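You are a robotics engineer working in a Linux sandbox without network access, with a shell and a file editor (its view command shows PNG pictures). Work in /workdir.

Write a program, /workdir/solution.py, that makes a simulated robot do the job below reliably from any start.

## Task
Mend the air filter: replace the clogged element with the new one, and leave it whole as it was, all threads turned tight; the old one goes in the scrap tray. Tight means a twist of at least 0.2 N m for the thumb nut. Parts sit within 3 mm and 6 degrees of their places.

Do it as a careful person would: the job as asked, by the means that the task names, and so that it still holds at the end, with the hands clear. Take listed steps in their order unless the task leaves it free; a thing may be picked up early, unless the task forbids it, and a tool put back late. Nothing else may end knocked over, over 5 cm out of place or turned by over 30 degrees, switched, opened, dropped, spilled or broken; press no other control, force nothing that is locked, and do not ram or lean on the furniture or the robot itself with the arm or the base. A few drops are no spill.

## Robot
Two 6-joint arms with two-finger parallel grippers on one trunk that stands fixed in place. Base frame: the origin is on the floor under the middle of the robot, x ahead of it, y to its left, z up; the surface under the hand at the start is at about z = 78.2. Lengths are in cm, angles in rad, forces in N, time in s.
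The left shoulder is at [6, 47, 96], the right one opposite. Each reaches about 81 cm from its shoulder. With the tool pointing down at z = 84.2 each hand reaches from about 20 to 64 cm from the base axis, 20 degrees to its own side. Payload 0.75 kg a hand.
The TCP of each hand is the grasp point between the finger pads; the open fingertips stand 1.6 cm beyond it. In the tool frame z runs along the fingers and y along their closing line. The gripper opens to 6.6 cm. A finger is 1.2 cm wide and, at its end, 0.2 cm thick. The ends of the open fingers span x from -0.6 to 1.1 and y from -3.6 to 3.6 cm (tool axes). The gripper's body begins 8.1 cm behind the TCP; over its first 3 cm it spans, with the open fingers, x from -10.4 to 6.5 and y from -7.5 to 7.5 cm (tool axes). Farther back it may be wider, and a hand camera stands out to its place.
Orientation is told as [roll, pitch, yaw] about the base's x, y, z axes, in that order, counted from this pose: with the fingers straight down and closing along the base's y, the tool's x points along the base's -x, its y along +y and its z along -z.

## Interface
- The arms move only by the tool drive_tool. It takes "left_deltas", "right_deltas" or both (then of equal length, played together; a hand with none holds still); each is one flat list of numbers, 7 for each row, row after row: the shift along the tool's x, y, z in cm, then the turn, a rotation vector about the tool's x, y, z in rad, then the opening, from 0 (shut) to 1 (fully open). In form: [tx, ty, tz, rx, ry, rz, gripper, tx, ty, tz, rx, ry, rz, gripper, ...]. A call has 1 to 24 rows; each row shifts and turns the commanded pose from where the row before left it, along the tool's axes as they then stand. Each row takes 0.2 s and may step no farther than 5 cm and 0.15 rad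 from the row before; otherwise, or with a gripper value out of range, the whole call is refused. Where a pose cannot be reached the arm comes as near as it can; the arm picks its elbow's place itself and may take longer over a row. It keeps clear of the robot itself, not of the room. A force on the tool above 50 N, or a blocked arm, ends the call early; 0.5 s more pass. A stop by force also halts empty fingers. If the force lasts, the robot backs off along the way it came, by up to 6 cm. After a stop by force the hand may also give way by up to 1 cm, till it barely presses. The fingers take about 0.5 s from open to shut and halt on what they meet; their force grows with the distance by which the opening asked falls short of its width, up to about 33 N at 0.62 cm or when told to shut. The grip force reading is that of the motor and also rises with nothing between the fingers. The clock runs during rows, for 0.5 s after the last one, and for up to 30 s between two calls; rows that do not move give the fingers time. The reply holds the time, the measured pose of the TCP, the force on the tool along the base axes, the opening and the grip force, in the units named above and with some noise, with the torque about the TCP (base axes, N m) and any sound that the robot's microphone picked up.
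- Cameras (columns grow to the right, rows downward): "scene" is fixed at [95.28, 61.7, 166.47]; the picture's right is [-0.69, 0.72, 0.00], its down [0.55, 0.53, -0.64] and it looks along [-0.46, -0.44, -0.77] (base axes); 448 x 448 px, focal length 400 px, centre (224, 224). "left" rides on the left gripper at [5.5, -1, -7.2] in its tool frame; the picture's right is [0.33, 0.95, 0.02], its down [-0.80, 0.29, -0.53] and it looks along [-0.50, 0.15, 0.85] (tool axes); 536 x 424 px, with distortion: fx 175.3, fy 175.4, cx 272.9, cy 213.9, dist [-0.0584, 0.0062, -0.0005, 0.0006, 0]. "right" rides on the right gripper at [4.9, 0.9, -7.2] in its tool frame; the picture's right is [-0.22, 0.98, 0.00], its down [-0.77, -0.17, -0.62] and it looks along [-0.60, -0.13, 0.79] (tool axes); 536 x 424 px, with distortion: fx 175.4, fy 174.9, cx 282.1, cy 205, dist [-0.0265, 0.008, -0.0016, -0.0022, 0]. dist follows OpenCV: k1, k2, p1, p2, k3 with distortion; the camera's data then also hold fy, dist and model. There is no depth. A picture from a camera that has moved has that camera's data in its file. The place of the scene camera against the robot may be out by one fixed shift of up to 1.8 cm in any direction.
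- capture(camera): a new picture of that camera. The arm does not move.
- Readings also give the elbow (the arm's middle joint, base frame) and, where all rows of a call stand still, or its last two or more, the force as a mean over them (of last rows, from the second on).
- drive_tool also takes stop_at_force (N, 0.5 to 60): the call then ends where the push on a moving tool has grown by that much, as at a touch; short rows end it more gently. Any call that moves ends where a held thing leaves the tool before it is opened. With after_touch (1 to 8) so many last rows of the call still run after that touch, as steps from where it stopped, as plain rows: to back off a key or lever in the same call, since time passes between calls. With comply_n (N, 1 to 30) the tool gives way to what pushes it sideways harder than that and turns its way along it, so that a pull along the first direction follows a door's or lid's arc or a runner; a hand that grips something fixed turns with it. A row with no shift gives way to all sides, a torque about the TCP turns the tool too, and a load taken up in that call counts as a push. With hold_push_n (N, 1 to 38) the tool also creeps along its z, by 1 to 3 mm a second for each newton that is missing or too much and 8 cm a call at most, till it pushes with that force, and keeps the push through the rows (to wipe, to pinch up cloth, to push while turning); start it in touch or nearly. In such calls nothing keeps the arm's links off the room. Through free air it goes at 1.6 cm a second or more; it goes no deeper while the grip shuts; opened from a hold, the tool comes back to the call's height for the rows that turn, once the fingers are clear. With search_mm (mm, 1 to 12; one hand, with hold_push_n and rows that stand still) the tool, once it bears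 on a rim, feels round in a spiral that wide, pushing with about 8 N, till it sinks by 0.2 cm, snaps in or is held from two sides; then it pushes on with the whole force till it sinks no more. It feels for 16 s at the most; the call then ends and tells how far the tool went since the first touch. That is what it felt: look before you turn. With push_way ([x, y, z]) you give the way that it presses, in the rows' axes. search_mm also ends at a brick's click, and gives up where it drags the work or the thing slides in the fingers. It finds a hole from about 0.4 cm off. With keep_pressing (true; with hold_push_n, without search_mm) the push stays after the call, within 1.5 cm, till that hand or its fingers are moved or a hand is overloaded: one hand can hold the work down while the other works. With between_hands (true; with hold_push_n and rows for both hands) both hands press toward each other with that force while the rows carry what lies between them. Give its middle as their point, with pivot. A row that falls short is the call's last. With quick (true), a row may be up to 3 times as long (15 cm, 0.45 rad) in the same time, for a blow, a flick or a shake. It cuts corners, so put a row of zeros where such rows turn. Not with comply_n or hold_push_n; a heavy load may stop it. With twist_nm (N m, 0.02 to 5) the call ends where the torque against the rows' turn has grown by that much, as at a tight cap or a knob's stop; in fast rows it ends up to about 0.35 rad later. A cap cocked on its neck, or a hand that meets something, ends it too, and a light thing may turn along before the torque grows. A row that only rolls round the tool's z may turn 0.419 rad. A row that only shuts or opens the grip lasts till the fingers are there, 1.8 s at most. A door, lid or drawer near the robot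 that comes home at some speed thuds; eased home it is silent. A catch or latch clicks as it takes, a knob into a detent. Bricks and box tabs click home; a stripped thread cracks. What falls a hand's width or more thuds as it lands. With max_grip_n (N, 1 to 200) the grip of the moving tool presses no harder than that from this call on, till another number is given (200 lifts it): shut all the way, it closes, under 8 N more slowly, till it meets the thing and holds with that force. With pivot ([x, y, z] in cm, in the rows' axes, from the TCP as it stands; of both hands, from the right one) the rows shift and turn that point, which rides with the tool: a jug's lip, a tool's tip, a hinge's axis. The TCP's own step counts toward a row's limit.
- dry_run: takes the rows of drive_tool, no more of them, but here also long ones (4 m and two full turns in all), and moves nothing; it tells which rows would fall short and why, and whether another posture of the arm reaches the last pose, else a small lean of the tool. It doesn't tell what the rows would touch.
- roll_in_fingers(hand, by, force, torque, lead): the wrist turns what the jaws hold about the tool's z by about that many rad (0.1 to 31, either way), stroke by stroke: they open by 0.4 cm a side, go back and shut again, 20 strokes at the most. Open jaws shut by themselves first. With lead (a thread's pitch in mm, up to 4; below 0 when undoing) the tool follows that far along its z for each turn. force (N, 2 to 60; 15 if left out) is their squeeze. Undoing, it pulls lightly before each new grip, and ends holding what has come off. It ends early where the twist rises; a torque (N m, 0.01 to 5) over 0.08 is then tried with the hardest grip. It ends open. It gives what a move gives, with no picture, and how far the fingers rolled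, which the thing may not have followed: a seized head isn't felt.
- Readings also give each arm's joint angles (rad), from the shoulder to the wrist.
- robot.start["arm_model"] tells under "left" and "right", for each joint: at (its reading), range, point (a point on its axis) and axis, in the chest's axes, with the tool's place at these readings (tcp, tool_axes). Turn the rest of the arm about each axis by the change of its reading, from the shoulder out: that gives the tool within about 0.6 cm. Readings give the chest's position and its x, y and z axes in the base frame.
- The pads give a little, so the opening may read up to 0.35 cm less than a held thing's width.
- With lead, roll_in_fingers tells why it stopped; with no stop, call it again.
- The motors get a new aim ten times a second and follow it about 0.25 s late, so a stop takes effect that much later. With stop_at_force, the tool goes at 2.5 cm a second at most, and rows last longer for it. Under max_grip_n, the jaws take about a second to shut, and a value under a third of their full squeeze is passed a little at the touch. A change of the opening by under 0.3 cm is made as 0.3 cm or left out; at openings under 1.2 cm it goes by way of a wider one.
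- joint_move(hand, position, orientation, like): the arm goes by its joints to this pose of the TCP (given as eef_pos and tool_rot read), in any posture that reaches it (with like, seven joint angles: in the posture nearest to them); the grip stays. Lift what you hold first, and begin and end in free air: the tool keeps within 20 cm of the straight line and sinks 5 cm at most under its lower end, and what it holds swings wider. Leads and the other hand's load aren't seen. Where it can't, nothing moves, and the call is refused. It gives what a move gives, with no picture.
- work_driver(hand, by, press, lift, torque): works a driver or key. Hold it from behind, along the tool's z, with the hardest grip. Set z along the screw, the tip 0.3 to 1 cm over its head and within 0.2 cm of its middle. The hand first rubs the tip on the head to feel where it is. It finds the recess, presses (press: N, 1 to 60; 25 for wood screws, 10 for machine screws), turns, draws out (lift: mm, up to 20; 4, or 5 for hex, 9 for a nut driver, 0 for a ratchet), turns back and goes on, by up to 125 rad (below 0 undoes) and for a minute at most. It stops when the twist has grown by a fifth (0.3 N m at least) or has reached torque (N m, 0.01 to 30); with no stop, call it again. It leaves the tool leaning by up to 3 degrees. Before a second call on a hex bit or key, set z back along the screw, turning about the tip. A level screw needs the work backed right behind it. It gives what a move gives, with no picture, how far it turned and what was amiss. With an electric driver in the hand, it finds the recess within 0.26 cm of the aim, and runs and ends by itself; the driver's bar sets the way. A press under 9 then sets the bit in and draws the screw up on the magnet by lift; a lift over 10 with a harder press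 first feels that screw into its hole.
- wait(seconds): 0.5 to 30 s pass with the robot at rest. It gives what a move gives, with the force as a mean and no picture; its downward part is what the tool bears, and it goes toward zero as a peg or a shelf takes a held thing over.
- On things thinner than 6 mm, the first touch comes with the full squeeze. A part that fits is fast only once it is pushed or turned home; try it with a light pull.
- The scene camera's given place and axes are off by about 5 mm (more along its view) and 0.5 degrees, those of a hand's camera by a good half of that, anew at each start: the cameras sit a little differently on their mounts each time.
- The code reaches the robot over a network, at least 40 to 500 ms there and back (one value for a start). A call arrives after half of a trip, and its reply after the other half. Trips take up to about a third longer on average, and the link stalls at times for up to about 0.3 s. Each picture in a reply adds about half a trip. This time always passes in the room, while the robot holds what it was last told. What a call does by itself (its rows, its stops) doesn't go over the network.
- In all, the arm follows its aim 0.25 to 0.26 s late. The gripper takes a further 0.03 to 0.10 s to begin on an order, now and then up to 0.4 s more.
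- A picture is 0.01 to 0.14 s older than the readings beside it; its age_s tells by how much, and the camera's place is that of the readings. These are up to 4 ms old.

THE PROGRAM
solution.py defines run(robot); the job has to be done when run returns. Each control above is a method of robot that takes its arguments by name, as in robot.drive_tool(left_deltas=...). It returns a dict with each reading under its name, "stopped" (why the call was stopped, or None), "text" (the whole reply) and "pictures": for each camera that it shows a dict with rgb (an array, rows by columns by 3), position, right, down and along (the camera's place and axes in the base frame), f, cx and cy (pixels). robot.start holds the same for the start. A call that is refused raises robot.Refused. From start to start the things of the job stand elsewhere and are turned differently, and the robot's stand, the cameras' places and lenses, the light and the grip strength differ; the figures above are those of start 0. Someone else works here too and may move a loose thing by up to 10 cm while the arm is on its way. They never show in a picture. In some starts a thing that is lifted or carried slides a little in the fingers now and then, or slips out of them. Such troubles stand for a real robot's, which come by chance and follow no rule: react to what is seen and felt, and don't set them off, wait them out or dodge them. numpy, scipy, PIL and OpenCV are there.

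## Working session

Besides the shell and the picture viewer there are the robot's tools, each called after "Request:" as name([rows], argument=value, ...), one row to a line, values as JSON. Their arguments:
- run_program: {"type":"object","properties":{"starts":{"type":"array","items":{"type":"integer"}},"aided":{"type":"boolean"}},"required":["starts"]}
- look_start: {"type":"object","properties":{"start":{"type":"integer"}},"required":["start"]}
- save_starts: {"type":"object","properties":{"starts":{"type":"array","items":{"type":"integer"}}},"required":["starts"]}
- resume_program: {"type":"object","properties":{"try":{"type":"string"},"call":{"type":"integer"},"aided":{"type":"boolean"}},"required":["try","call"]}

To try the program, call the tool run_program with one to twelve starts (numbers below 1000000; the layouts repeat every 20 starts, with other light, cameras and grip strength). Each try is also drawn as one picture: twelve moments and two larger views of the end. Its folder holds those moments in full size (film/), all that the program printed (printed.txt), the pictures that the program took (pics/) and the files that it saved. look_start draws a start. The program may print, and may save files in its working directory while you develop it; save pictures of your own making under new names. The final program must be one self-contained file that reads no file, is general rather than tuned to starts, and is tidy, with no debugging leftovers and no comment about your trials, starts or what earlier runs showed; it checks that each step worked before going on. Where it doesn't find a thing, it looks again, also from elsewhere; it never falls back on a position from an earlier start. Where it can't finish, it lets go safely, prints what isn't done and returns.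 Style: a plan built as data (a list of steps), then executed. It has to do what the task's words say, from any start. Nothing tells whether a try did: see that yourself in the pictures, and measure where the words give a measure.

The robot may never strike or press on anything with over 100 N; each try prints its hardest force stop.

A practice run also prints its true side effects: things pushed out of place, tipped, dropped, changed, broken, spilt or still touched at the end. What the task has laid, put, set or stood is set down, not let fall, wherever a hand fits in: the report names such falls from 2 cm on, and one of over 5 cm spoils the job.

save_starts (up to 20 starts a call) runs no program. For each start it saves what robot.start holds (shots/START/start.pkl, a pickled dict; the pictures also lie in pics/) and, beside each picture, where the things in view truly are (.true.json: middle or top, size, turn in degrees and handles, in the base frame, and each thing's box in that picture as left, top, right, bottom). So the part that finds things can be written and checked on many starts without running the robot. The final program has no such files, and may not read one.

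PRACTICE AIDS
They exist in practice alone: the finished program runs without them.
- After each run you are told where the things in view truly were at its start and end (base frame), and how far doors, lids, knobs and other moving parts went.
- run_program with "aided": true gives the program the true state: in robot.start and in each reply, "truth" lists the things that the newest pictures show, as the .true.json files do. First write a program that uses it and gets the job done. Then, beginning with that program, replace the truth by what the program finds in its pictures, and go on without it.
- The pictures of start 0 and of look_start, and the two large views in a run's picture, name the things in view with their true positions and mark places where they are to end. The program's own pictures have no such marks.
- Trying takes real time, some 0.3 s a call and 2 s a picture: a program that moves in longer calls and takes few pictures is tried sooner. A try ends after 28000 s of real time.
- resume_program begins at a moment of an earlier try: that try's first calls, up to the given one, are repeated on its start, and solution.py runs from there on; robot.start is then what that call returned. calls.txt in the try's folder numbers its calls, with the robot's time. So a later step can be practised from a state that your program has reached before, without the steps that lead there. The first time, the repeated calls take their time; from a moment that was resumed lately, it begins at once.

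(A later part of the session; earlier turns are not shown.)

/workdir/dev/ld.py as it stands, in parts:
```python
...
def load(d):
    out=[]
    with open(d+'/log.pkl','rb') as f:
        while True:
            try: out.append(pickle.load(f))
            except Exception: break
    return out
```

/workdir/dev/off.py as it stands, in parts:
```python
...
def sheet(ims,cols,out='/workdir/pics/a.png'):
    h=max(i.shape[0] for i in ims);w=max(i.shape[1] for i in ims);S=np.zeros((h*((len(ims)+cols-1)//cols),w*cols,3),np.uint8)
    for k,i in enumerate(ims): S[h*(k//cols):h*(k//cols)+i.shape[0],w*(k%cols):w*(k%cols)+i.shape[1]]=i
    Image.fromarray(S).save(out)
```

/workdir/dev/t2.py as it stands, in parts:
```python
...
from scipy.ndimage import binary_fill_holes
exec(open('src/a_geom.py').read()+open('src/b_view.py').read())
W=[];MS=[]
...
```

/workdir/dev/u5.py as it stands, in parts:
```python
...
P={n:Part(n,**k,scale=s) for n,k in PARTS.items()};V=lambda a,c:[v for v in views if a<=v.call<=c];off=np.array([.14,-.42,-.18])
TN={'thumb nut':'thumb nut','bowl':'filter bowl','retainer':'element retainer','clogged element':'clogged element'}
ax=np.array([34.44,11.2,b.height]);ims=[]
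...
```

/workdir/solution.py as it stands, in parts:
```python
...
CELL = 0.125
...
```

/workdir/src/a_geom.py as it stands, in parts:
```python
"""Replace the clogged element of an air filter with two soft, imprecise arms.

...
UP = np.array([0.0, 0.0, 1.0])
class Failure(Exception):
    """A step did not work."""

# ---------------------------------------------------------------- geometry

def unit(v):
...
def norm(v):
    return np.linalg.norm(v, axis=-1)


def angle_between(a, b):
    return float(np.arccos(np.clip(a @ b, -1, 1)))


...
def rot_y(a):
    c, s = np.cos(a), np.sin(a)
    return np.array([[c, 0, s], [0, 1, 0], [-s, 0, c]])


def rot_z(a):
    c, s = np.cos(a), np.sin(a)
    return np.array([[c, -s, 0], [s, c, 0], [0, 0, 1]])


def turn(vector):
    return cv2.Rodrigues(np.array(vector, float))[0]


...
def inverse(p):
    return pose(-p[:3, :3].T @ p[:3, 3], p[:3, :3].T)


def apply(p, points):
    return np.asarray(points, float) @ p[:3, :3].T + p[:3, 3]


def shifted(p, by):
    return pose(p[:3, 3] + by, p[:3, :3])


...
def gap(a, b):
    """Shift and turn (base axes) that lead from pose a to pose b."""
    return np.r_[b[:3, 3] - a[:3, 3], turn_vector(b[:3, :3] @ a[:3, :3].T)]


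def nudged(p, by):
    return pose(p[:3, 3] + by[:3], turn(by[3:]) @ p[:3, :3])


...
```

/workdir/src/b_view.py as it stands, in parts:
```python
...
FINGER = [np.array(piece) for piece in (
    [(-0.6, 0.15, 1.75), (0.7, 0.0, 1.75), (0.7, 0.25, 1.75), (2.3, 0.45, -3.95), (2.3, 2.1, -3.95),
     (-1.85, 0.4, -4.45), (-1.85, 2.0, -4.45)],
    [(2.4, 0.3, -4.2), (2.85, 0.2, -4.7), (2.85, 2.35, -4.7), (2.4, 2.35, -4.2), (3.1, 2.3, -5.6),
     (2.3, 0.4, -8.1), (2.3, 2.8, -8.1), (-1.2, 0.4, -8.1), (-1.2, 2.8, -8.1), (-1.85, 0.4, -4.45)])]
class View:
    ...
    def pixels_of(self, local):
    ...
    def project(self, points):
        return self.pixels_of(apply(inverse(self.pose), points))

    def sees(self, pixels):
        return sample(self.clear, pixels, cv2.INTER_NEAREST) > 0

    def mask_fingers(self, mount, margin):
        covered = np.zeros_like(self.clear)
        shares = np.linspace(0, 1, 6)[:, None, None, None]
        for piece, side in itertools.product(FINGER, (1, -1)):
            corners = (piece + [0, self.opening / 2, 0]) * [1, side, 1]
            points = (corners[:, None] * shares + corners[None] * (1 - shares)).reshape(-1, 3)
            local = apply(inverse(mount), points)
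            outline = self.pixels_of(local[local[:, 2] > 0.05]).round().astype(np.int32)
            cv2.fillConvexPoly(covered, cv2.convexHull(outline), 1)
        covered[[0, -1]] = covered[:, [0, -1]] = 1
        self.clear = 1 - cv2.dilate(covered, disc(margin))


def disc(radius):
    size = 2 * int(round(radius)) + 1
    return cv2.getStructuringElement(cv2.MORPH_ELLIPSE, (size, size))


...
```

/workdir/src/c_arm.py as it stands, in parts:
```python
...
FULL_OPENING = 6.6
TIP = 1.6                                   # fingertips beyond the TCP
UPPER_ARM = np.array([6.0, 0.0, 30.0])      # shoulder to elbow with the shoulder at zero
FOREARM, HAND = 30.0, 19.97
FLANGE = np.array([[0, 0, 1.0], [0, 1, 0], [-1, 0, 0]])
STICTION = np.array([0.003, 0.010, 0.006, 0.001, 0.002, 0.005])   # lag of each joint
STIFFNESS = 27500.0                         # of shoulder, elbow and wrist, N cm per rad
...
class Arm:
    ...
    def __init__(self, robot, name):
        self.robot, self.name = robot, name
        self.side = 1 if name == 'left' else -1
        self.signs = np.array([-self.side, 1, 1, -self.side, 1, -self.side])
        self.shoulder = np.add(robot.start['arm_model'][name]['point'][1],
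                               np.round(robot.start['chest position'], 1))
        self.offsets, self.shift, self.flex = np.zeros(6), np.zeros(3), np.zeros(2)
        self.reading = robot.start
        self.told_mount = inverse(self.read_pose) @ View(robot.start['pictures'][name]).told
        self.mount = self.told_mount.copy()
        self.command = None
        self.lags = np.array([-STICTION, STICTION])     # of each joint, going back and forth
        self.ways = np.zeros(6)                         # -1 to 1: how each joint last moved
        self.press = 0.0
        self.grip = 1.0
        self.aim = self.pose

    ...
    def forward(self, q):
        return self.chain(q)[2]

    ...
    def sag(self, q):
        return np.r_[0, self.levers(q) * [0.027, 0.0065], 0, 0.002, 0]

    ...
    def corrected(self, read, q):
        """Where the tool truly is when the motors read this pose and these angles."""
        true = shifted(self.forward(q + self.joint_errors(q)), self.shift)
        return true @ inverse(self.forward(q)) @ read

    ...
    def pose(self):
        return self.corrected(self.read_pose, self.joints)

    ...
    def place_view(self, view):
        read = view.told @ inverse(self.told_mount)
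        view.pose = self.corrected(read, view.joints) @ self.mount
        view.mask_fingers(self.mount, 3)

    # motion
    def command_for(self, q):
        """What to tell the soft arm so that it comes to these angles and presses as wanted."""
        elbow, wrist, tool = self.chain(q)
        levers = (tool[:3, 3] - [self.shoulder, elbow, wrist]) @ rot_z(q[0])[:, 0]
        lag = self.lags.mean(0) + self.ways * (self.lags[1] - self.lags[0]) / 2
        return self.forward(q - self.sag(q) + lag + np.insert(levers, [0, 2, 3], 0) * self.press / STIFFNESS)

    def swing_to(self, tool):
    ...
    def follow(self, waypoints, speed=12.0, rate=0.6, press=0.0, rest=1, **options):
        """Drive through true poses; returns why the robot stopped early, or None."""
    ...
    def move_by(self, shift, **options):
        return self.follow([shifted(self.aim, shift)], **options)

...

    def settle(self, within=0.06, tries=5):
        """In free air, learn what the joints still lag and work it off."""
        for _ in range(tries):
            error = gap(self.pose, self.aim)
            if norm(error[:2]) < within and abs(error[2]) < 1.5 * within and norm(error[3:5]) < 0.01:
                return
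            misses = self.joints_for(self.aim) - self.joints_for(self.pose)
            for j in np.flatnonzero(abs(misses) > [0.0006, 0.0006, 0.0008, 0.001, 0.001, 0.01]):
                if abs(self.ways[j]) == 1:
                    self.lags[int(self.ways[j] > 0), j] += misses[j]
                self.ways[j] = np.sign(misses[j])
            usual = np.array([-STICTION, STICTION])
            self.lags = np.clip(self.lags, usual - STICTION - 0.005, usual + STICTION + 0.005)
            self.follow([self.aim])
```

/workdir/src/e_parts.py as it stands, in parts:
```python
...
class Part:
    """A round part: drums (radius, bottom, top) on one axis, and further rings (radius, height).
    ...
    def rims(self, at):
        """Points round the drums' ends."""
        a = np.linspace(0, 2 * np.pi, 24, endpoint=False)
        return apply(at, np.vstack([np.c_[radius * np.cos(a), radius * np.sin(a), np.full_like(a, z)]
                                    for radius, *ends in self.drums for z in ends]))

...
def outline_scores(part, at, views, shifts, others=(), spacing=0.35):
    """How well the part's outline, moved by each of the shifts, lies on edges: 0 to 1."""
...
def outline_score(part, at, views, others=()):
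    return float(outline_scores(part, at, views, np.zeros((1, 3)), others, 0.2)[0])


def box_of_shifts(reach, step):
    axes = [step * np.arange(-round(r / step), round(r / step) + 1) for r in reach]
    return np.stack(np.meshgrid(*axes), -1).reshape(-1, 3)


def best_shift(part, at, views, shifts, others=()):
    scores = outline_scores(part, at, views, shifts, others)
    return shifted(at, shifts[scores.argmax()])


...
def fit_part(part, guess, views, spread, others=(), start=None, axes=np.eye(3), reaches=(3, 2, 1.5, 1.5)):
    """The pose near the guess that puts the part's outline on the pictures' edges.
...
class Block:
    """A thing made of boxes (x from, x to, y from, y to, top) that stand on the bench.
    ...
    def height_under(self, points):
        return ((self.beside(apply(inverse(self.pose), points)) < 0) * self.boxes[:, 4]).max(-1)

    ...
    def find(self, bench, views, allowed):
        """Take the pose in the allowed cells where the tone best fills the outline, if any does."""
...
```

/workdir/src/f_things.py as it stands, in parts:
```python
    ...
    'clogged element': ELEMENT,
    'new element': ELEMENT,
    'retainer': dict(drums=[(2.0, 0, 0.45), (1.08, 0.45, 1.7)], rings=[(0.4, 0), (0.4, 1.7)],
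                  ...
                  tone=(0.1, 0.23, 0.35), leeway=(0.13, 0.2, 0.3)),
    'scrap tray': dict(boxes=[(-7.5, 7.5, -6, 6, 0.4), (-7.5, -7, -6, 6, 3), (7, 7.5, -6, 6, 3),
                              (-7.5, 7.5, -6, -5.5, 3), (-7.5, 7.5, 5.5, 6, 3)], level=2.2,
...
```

View /workdir/pics/a.png

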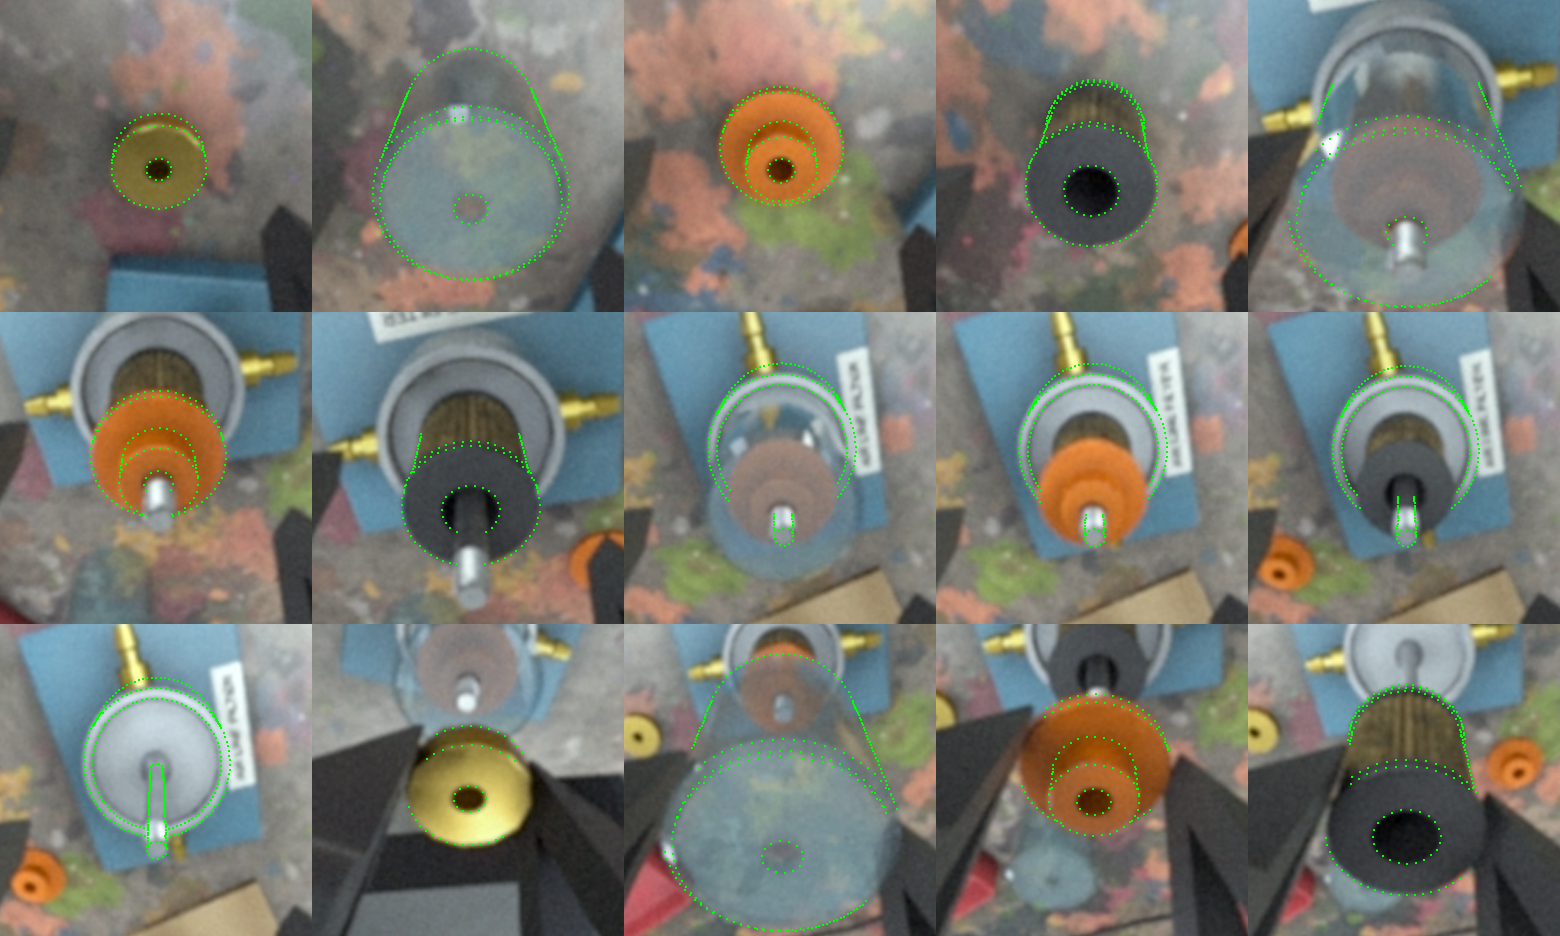

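```bash
cd /workdir && python - <<'E'
s=open('src/c_arm.py').read()
s=s.replace("        self.lags = np.array([-STICTION, STICTION])     # of each joint, going back and forth\n","")
s=s.replace("        self.ways = np.zeros(6)                         # -1 to 1: how each joint last moved","        self.ways = np.zeros(6)             # -1 to 1: how each joint last moved")
s=s.replace('''        lag = self.lags.mean(0) + self.ways * (self.lags[1] - self.lags[0]) / 2
        return self.forward(q - self.sag(q) + lag + np.insert(levers, [0, 2, 3], 0) * self.press / STIFFNESS)
''','''        give = np.insert(levers, [0, 2, 3], 0) * self.press / STIFFNESS
        return self.forward(q - self.sag(q) + self.ways * STICTION + give)
''')
s=s.replace("TIP = 1.6                                   # fingertips beyond the TCP\n","TIP = 1.6                                   # fingertips beyond the TCP\nPINCH = np.array([0.0, 0.0, 1.0])           # where the pads bear, in tool axes\n")
a=s.index("    def settle(")
s=s[:a]+'''    def reach(self, tool, **options):
        """Move on by as much as the hand is read to be short of this pose."""
        return self.follow([nudged(self.aim, gap(self.pose, tool))], **options)

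    def steer(self, point, target, within):
        """Bring a point of the tool over the target, at last by the wrist, which sticks least."""
        for _ in range(6):
            tool = self.pose
            miss = (target - apply(tool, point)) * [1, 1, 0]
            if norm(miss) < within:
                return
            if norm(miss) > 0.45:
                self.move_by(miss)
                continue
            lever = tool[:3, :3] @ (point + HAND * UP)
            swing = np.cross(UP, miss) / lever[2]
            self.follow([nudged(self.aim, np.r_[np.cross(swing, HAND * self.aim[:3, 2]), swing])])
'''
open('src/c_arm.py','w').write(s)
s=open('src/b_view.py').read()
a=s.index("    def mask_fingers(");b=s.index("def disc(")
s=s[:a]+'''    def mask(self, corners):
        """Leave out what the convex body with these corners covers."""
        shares = np.linspace(0, 1, 6)[:, None, None, None]
        points = (corners[:, None] * shares + corners[None] * (1 - shares)).reshape(-1, 3)
        local = apply(inverse(self.pose), points)
        outline = self.pixels_of(local[local[:, 2] > 0.05]).round().astype(np.int32)
        covered = cv2.fillConvexPoly(np.zeros_like(self.clear), cv2.convexHull(outline), 1)
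        covered[[0, -1]] = covered[:, [0, -1]] = 1
        self.clear, self.field = self.clear * (1 - cv2.dilate(covered, disc(3))), None


'''+s[b:]
open('src/b_view.py','w').write(s)
s=open('src/c_arm.py').read()
s=s.replace('''        read = view.told @ inverse(self.told_mount)
        view.pose = self.corrected(read, view.joints) @ self.mount
        view.mask_fingers(self.mount, 3)
''','''        tool = self.corrected(view.told @ inverse(self.told_mount), view.joints)
        view.pose, view.clear = tool @ self.mount, np.ones_like(view.clear)
        for piece, side in itertools.product(FINGER, (1, -1)):
            view.mask(apply(tool, (piece + [0, view.opening / 2, 0]) * [1, side, 1]))
''')
open('src/c_arm.py','w').write(s)
E
cat > src/g_scene.py <<'E'
FIXED = 1e-4
STANDING = (0.5, 0.5, 0.01, FIXED, FIXED, FIXED, 0.02)
UPRIGHT = (0.5, 0.5, 0.5, FIXED, FIXED, FIXED, FIXED)
LOOSE = (0.5, 0.5, 0.4, 0.2, 0.2, 0.2, FIXED)


def convincing(part, score):
    return score > (0.25 if part.glassy else 0.36)


class Scene:
    """Where the things are, and how to find them in pictures."""

    def __init__(self, bench, views):
        self.bench = bench
        self.blocks = {name: Block(name, **kind) for name, kind in BLOCKS.items()}
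        self.plate, self.tray = self.blocks['plate'], self.blocks['scrap tray']
        self.spots = bench.points(bench.cells)
        flat = cv2.morphologyEx(bench.bare.astype(np.uint8), cv2.MORPH_OPEN, disc(2 / CELL))
        self.top = cv2.fillConvexPoly(np.zeros_like(flat), cv2.convexHull(cv2.findNonZero(flat)), 1) > 0
        leaflet = self.blocks['leaflet']
        if leaflet.find(bench, views, self.spots[..., 1] > 10):
            local = apply(inverse(leaflet.pose), self.spots)
            self.top &= (local[..., 1] < 0) | (abs(local[..., 0]) > 10)
        for block in (self.plate, self.tray):
            if not block.find(bench, views, self.top):
                raise Failure(f'the {block.name} is not to be seen')
        self.blocks['board'].find(bench, views, self.top)
        self.scale, foot = self.measure_filter(views)
        self.parts = {name: Part(name, scale=self.scale, **kind) for name, kind in PARTS.items()}
        self.base, self.nut = self.parts['base'], self.parts['thumb nut']
        for part in self.parts.values():
            if part.name != 'new element':
                part.pose = shifted(foot, part.seat * UP)
        self.room = self.bare_room()

    def measure_filter(self, views):
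        """The whole filter's size and the pose of its foot."""
        drums = [drum for name in ('base', 'clogged element', 'retainer', 'thumb nut') for drum in PARTS[name]['drums']]
        foot, shifts = pose(self.plate.pose[:3, 3]), box_of_shifts((0.9, 0.9, 0), 0.15)
        models = {scale: Part('filter', drums, PARTS['base']['rings'], scale=scale)
                  for scale in np.arange(0.88, 1.1, 0.0125)}
        scale = max(models, key=lambda s: outline_scores(models[s], foot, views, shifts).max())
        foot, size = fit_part(models[scale], foot, views, (1, 1, 0.1, FIXED, FIXED, FIXED, 0.01),
                              start=best_shift(models[scale], foot, views, shifts))
        return scale * size, foot

    def bare_room(self):
        """Per cell, how far it is to clutter, to a hose or, less a margin, to the bench's edge."""
        def distances(inside):
            return CELL * cv2.distanceTransform(inside.astype(np.uint8), cv2.DIST_L2, 5)

        dark = cv2.morphologyEx(self.bench.tones[..., 2], cv2.MORPH_BLACKHAT, disc(1.2 / CELL)) > 0.3
        _, labels, sizes, _ = cv2.connectedComponentsWithStats((dark & self.bench.bare).astype(np.uint8))
        hoses = dark & (sizes[:, 2:4].max(1) > 12 / CELL)[labels]
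        bare = cv2.morphologyEx(self.bench.bare.astype(np.uint8), cv2.MORPH_CLOSE, disc(0.6 / CELL)) > 0
        return np.minimum(distances(bare & ~hoses), distances(self.top) - 4)

    # what is known
    def things(self):
        return [thing for thing in (*self.blocks.values(), *self.parts.values()) if thing.pose is not None]

    def screens(self, part):
        return [other for other in self.parts.values() if other is not part and other.pose is not None
                and not other.glassy]

    def support(self, point):
        return self.bench.height + max(block.height_under(point) for block in self.blocks.values()
                                       if block.pose is not None)

    def on_axis(self, height):
        return self.base.pose[:3, 3] + height * UP

    def on_stud(self, part):
        if part.pose is None:
            return False
        off = part.pose[:3, 3] - self.on_axis(self.base.height)
        return norm(off[:2]) < 0.8 and off[2] < -0.15 and part.tilt < 0.4

    def proud(self, part):
        """How far a part stands above its seat."""
        return part.pose[2, 3] - self.on_axis(part.seat)[2]

    def shift_filter(self, by):
        for part in [part for part in self.parts.values() if self.on_stud(part)]:
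            part.pose = shifted(part.pose, by)
        self.plate.pose[:2, 3] = self.base.pose[:2, 3]

    # finding things near where they were
    def refit_filter(self, views, reach=1.0):
        base, others = self.base, self.screens(self.base)
        start = best_shift(base, base.pose, views, box_of_shifts((reach, reach, 0), 0.125), others)
        found, _ = fit_part(base, start, views, STANDING, others)
        score = outline_score(base, found, views, others)
        note('filter', found, score, len(views))  #DEV
        if convincing(base, score):
            self.shift_filter((found[:3, 3] - base.pose[:3, 3]) * [1, 1, 0])
        return convincing(base, score)

    def refit(self, part, views):
        """Update a part's pose if the views show it about where it is thought to be."""
        if self.on_stud(part) and not self.refit_filter(views):
            return False
        if part is self.base:
            return True
        others, guess = self.screens(part), part.pose
        if len(views) == 1:
            options = [(guess, (1, 1, 0), STANDING, 1.0)]
        else:
            options = [(guess, (0.75, 0.75, 0.75), LOOSE, 0.93)]
            if part.tilt < 0.45:
                options.append((pose(part.middle - part.height / 2 * UP), (0.75, 0.75, 0.75), UPRIGHT, 1.0))
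        fits = []
        for at, reach, spread, favour in options:
            start = best_shift(part, at, views, box_of_shifts(reach, 0.125), others)
            found, _ = fit_part(part, start, views, spread, others, reaches=(4, 3, 2, 1.5, 1.5))
            fits.append((favour * outline_score(part, found, views, others), found))
        score, found = max(fits, key=first)
        note(part.name, found, score, len(views))  #DEV
        if convincing(part, score):
            part.pose = found
        return convincing(part, score)

    def refit_held(self, part, view, tool):
        """The pose of a held part that may have slid or swung between the fingers, or None."""
        others, pinch, fits = self.screens(part), apply(tool, PINCH), []
        shifts = box_of_shifts((1.5, 0, 1.5), 0.1) @ tool[:3, :3].T
        starts = [part.pose] + [
            best_shift(part, pose(pinch, turn(swing * tool[:3, 1])) @ shifted(part.pose, -pinch), [view], shifts, others)
            for swing in np.linspace(-0.45, 0.45, 7)]
        for start in starts:
            found, _ = fit_part(part, start, [view], (0.3, 0.1, 0.3, 0.005, 0.1, 0.005, FIXED), others, axes=tool[:3, :3])
            fits.append((outline_score(part, found, [view], others) * (1 if start is part.pose else 0.94), found))
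        score, found = max(fits, key=first)
        note(part.name, found, score, 'held')  #DEV
        return found if convincing(part, 1.15 * score) else None

    # finding things anywhere
    def search(self, part, views):
        """Give a part the likeliest pose that the views allow; tells whether there is one."""
        if part is self.base:
            if not self.plate.find(self.bench, views, self.top):
                return False
            self.shift_filter((self.plate.pose[:3, 3] - self.base.pose[:3, 3]) * [1, 1, 0])
            return self.refit_filter(views, 2.5)
        part.pose, fits = None, [(0.0, None)]
        for spot in self.blobs(part, views):
            near = sorted((view for view in views if view.sees(view.project(spot[None]))[0]),
                          key=lambda view: norm(view.eye - spot))[:6]
            fits.append(self.best_rest(part, spot, near))
            note(part.name, fits[-1][1], fits[-1][0], 'search %d' % len(near))  #DEV
            if convincing(part, 0.8 * fits[-1][0]):
                break
        score, found = max(fits, key=first)
        if convincing(part, 1.4 * score):
            part.pose = found
        return part.pose is not None

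    def blobs(self, part, views):
        """Places where the views show something of the part's size that the map doesn't."""
        middle = min(part.radius, part.height / 2) + 0.7
        votes = self.bench.votes(views, self.bench.changed, middle)
        width = 0.5 * part.radius / CELL
        merit = (cv2.GaussianBlur(votes, (0, 0), width) - cv2.GaussianBlur(votes, (0, 0), 3 * width)) * self.top
        for other in self.parts.values():
            if other.pose is not None:
                merit *= norm((self.spots - other.middle)[..., :2]) > other.radius
        for _ in range(8):
            spot = self.bench.points(cv2.minMaxLoc(merit)[3], middle)
            merit *= norm((self.spots - spot)[..., :2]) > 2.5
            yield spot

    def best_rest(self, part, spot, views):
        """Score and pose of the way of lying near this spot that suits the views best."""
        others, shifts, rough = self.screens(part), box_of_shifts((1.8, 1.8, 0), 0.3), []
        levels = {self.support(spot + aside) for aside in box_of_shifts((2, 2, 0), 2)}
        for tilt in np.linspace(0, np.pi, 9)[:5 if part.reversible else 9]:
            for heading in np.linspace(0, 2 * np.pi, int(16 * np.sin(tilt)) + 1, endpoint=False):
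                axes = rot_z(heading) @ rot_y(tilt)
                at = pose(spot - axes[:, 2] * part.height / 2, axes)
                for level in sorted(levels)[:2]:
                    at = shifted(at, (level - part.rims(at)[:, 2].min()) * UP)
                    scores = outline_scores(part, at, views, shifts, others)
                    rough.append((scores.max(), shifted(at, shifts[scores.argmax()])))
        fits = [fit_part(part, at, views, LOOSE, others, reaches=(4, 3, 2, 1.5, 1.5))[0]
                for _, at in sorted(rough, key=first)[-6:]]
        return max(((outline_score(part, found, views, others), found) for found in fits), key=first)
E
python - <<'E'
s=open('/workdir/src/a_geom.py').read()
s=s.replace('''# ---------------------------------------------------------------- geometry
''','''def first(items):
    return items[0]


# ---------------------------------------------------------------- geometry
''')
open('/workdir/src/a_geom.py','w').write(s)
s=open('/workdir/dev/off.py').read()
s+='''
def note(name,at,score=0,tag=''): print('   ',name,tag,at[:3,3],'tilt %.0f'%np.degrees(angle_between(at[:3,2],UP)),'%.2f'%score)
'''
open('/workdir/dev/off.py','w').write(s)
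E
cat > dev/u6.py <<'E'
from off import *
ims=[]
for d in sorted(glob.glob('runs/00[67]_start*')):
    arms,views,T,b=pickle.load(open(d+'/sv.pkl','rb'));t0=time.time()
    sc=Scene(b,views);e=sc.parts['new element'];t1=time.time();ok=sc.search(e,views)
    print(d[-2:],ok,ok and e.middle-T['new element']['centre']-b.off,T['new element']['tilt'],'%.0f %.0fs'%(t1-t0,time.time()-t1))
    g=np.clip(100*np.exp(b.tones[...,2]),0,255).astype(np.uint8);im=np.dstack([g,np.where(sc.room>3.5,200,g),g]).astype(np.uint8);im[~sc.top]//=2
    ims.append(cv2.resize(im[::-1],None,fx=.5,fy=.5,interpolation=cv2.INTER_AREA))
sheet(ims,6)
E
python dev/u6.py
```

```text
    new element search 6 [43.1  20.86 79.25] tilt 19 0.75
17 True [ 0.03  0.13 -0.03] 21 7 2s
    new element search 6 [ 41.08 -36.    79.68] tilt 85 0.29
    new element search 6 [37.54 13.76 79.03] tilt 0 0.81
20 True [-0.14  0.01 -0.02] 0 7 4s
    new element search 6 [46.81 15.88 79.24] tilt 1 0.75
21 True [-0.02  0.06 -0.09] 0 7 3s
    new element search 6 [41.88 21.63 78.39] tilt 1 0.68
22 True [ 0.09 -0.01  0.03] 0 6 2s
    new element search 4 [39.7  35.62 81.44] tilt 43 0.36
    new element search 4 [38.51 32.66 79.59] tilt 1 0.77
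23 True [-0.12  0.03  0.02] 0 6 4s
    new element search 6 [37.99 23.38 78.99] tilt 3 0.74
24 True [-0.02  0.11  0.02] 0 7 3s
    new element search 6 [42.18 23.95 79.36] tilt 3 0.74
25 True [-0.01  0.13  0.07] 0 6 3s
    new element search 6 [48.15 23.79 79.14] tilt 1 0.78
26 True [-0.05  0.01 -0.09] 0 7 2s
    new element search 6 [60.66 30.06 79.59] tilt 65 0.23
    new element search 6 [51.64  0.97 78.4 ] tilt 50 0.31
    new element search 6 [ 52.15 -29.1   78.82] tilt 45 0.22
    new element search 6 [ 46.55 -27.55  80.12] tilt 102 0.30
    new element search 6 [60.22 24.82 78.48] tilt 23 0.38
    new element search 6 [ 48.13 -31.83  76.99] tilt 2 0.19
    new element search 6 [ 54.31 -17.35  78.42] tilt 43 0.27
    new element search 6 [ 57.9  -47.62  78.57] tilt 31 0.31
27 True [ 1.15 -0.26  0.31] 0 7 14s
    new element search 6 [45.87 25.49 78.7 ] tilt 2 0.74
28 True [ 0.12  0.08 -0.01] 0 7 2s
    new element search 6 [44.5  14.38 79.82] tilt 16 0.55
29 True [0.28 0.69 0.19] 0 6 2s
```

View /workdir/pics/a.png

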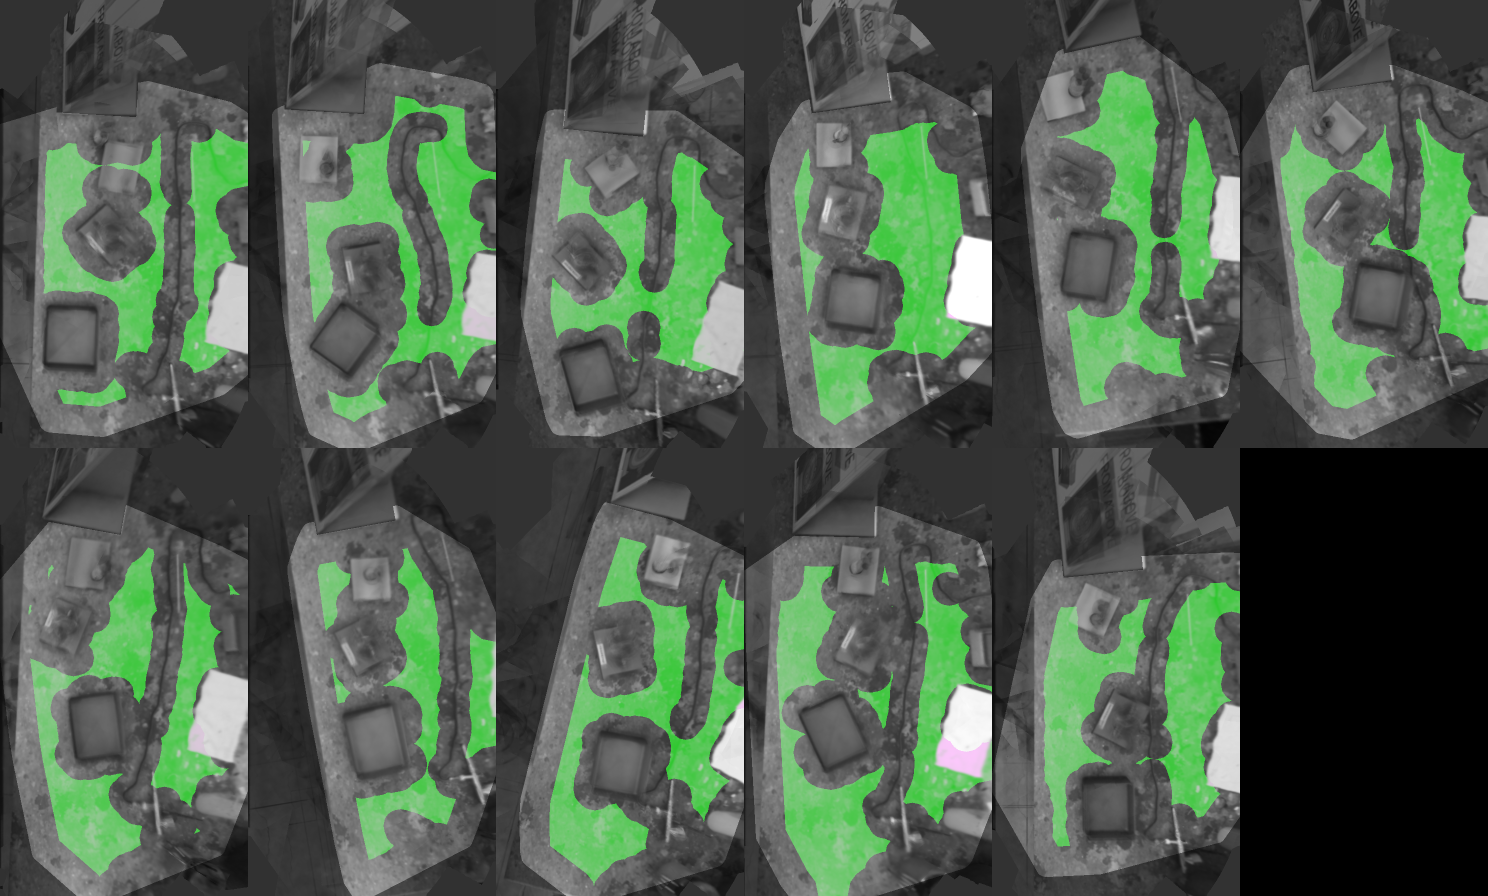

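```bash
cd /workdir && python - <<'E'
s=open('src/g_scene.py').read()
s=s.replace('''        self.top = cv2.fillConvexPoly(np.zeros_like(flat), cv2.convexHull(cv2.findNonZero(flat)), 1) > 0
''','''        border = max(cv2.findContours(flat, cv2.RETR_EXTERNAL, cv2.CHAIN_APPROX_SIMPLE)[0], key=cv2.contourArea)
        self.top = cv2.fillConvexPoly(np.zeros_like(flat), cv2.convexHull(border), 1) > 0
''')
a=s.index("        dark = cv2.morph");b=s.index("        bare = cv2.morphologyEx(self.bench.bare")
s=s[:a]+'''        dark = cv2.morphologyEx(self.bench.tones[..., 2], cv2.MORPH_BLACKHAT, disc(0.8 / CELL))
        around = box_of_shifts((3, 3, 0), CELL).reshape(49, 49, 3)
        lines = [np.uint8((abs(around @ rot_z(a)[0]) < 0.6 * CELL) & (norm(around) < 3)) for a in np.arange(0, np.pi, 0.1)]
        hoses = np.max([cv2.morphologyEx(dark, cv2.MORPH_OPEN, line) for line in lines], 0) > 1.5 * dark[self.top].mean()
'''+s[b:]
s=s.replace("middle = min(part.radius, part.height / 2) + 0.7","middle = part.height / 2 + 0.5").replace("box_of_shifts((1.8, 1.8, 0), 0.3)","box_of_shifts((2.7, 2.7, 0), 0.3)")
open('src/g_scene.py','w').write(s)
E
python dev/u6.py
```

```text
    new element search 5 [43.06 20.81 79.27] tilt 19 0.75
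17 True [ 0.01  0.1  -0.01] 21 7 3s
    new element search 6 [37.54 13.76 79.03] tilt 0 0.81
20 True [-0.14  0.01 -0.02] 0 8 3s
    new element search 6 [46.81 15.89 79.25] tilt 1 0.75
21 True [-0.02  0.06 -0.08] 0 7 4s
    new element search 6 [41.88 21.63 78.39] tilt 1 0.68
22 True [ 0.09 -0.01  0.03] 0 7 3s
    new element search 4 [38.56 32.82 79.58] tilt 1 0.77
23 True [-0.1   0.11  0.  ] 0 6 3s
    new element search 6 [37.99 23.38 78.99] tilt 3 0.74
24 True [-0.02  0.11  0.02] 0 7 4s
    new element search 6 [42.22 23.88 79.43] tilt 3 0.73
25 True [0.   0.09 0.15] 0 7 4s
    new element search 6 [48.15 23.78 79.14] tilt 1 0.78
26 True [-0.05  0.   -0.09] 0 7 3s
    new element search 6 [58.25 25.3  78.03] tilt 1 0.72
27 True [ 0.12 -0.02  0.07] 0 7 3s
    new element search 6 [45.73 25.36 78.66] tilt 1 0.75
28 True [ 0.06  0.02 -0.04] 0 7 3s
    new element search 6 [43.89 13.05 79.49] tilt 1 0.84
29 True [-0.02  0.02 -0.04] 0 7 3s
```

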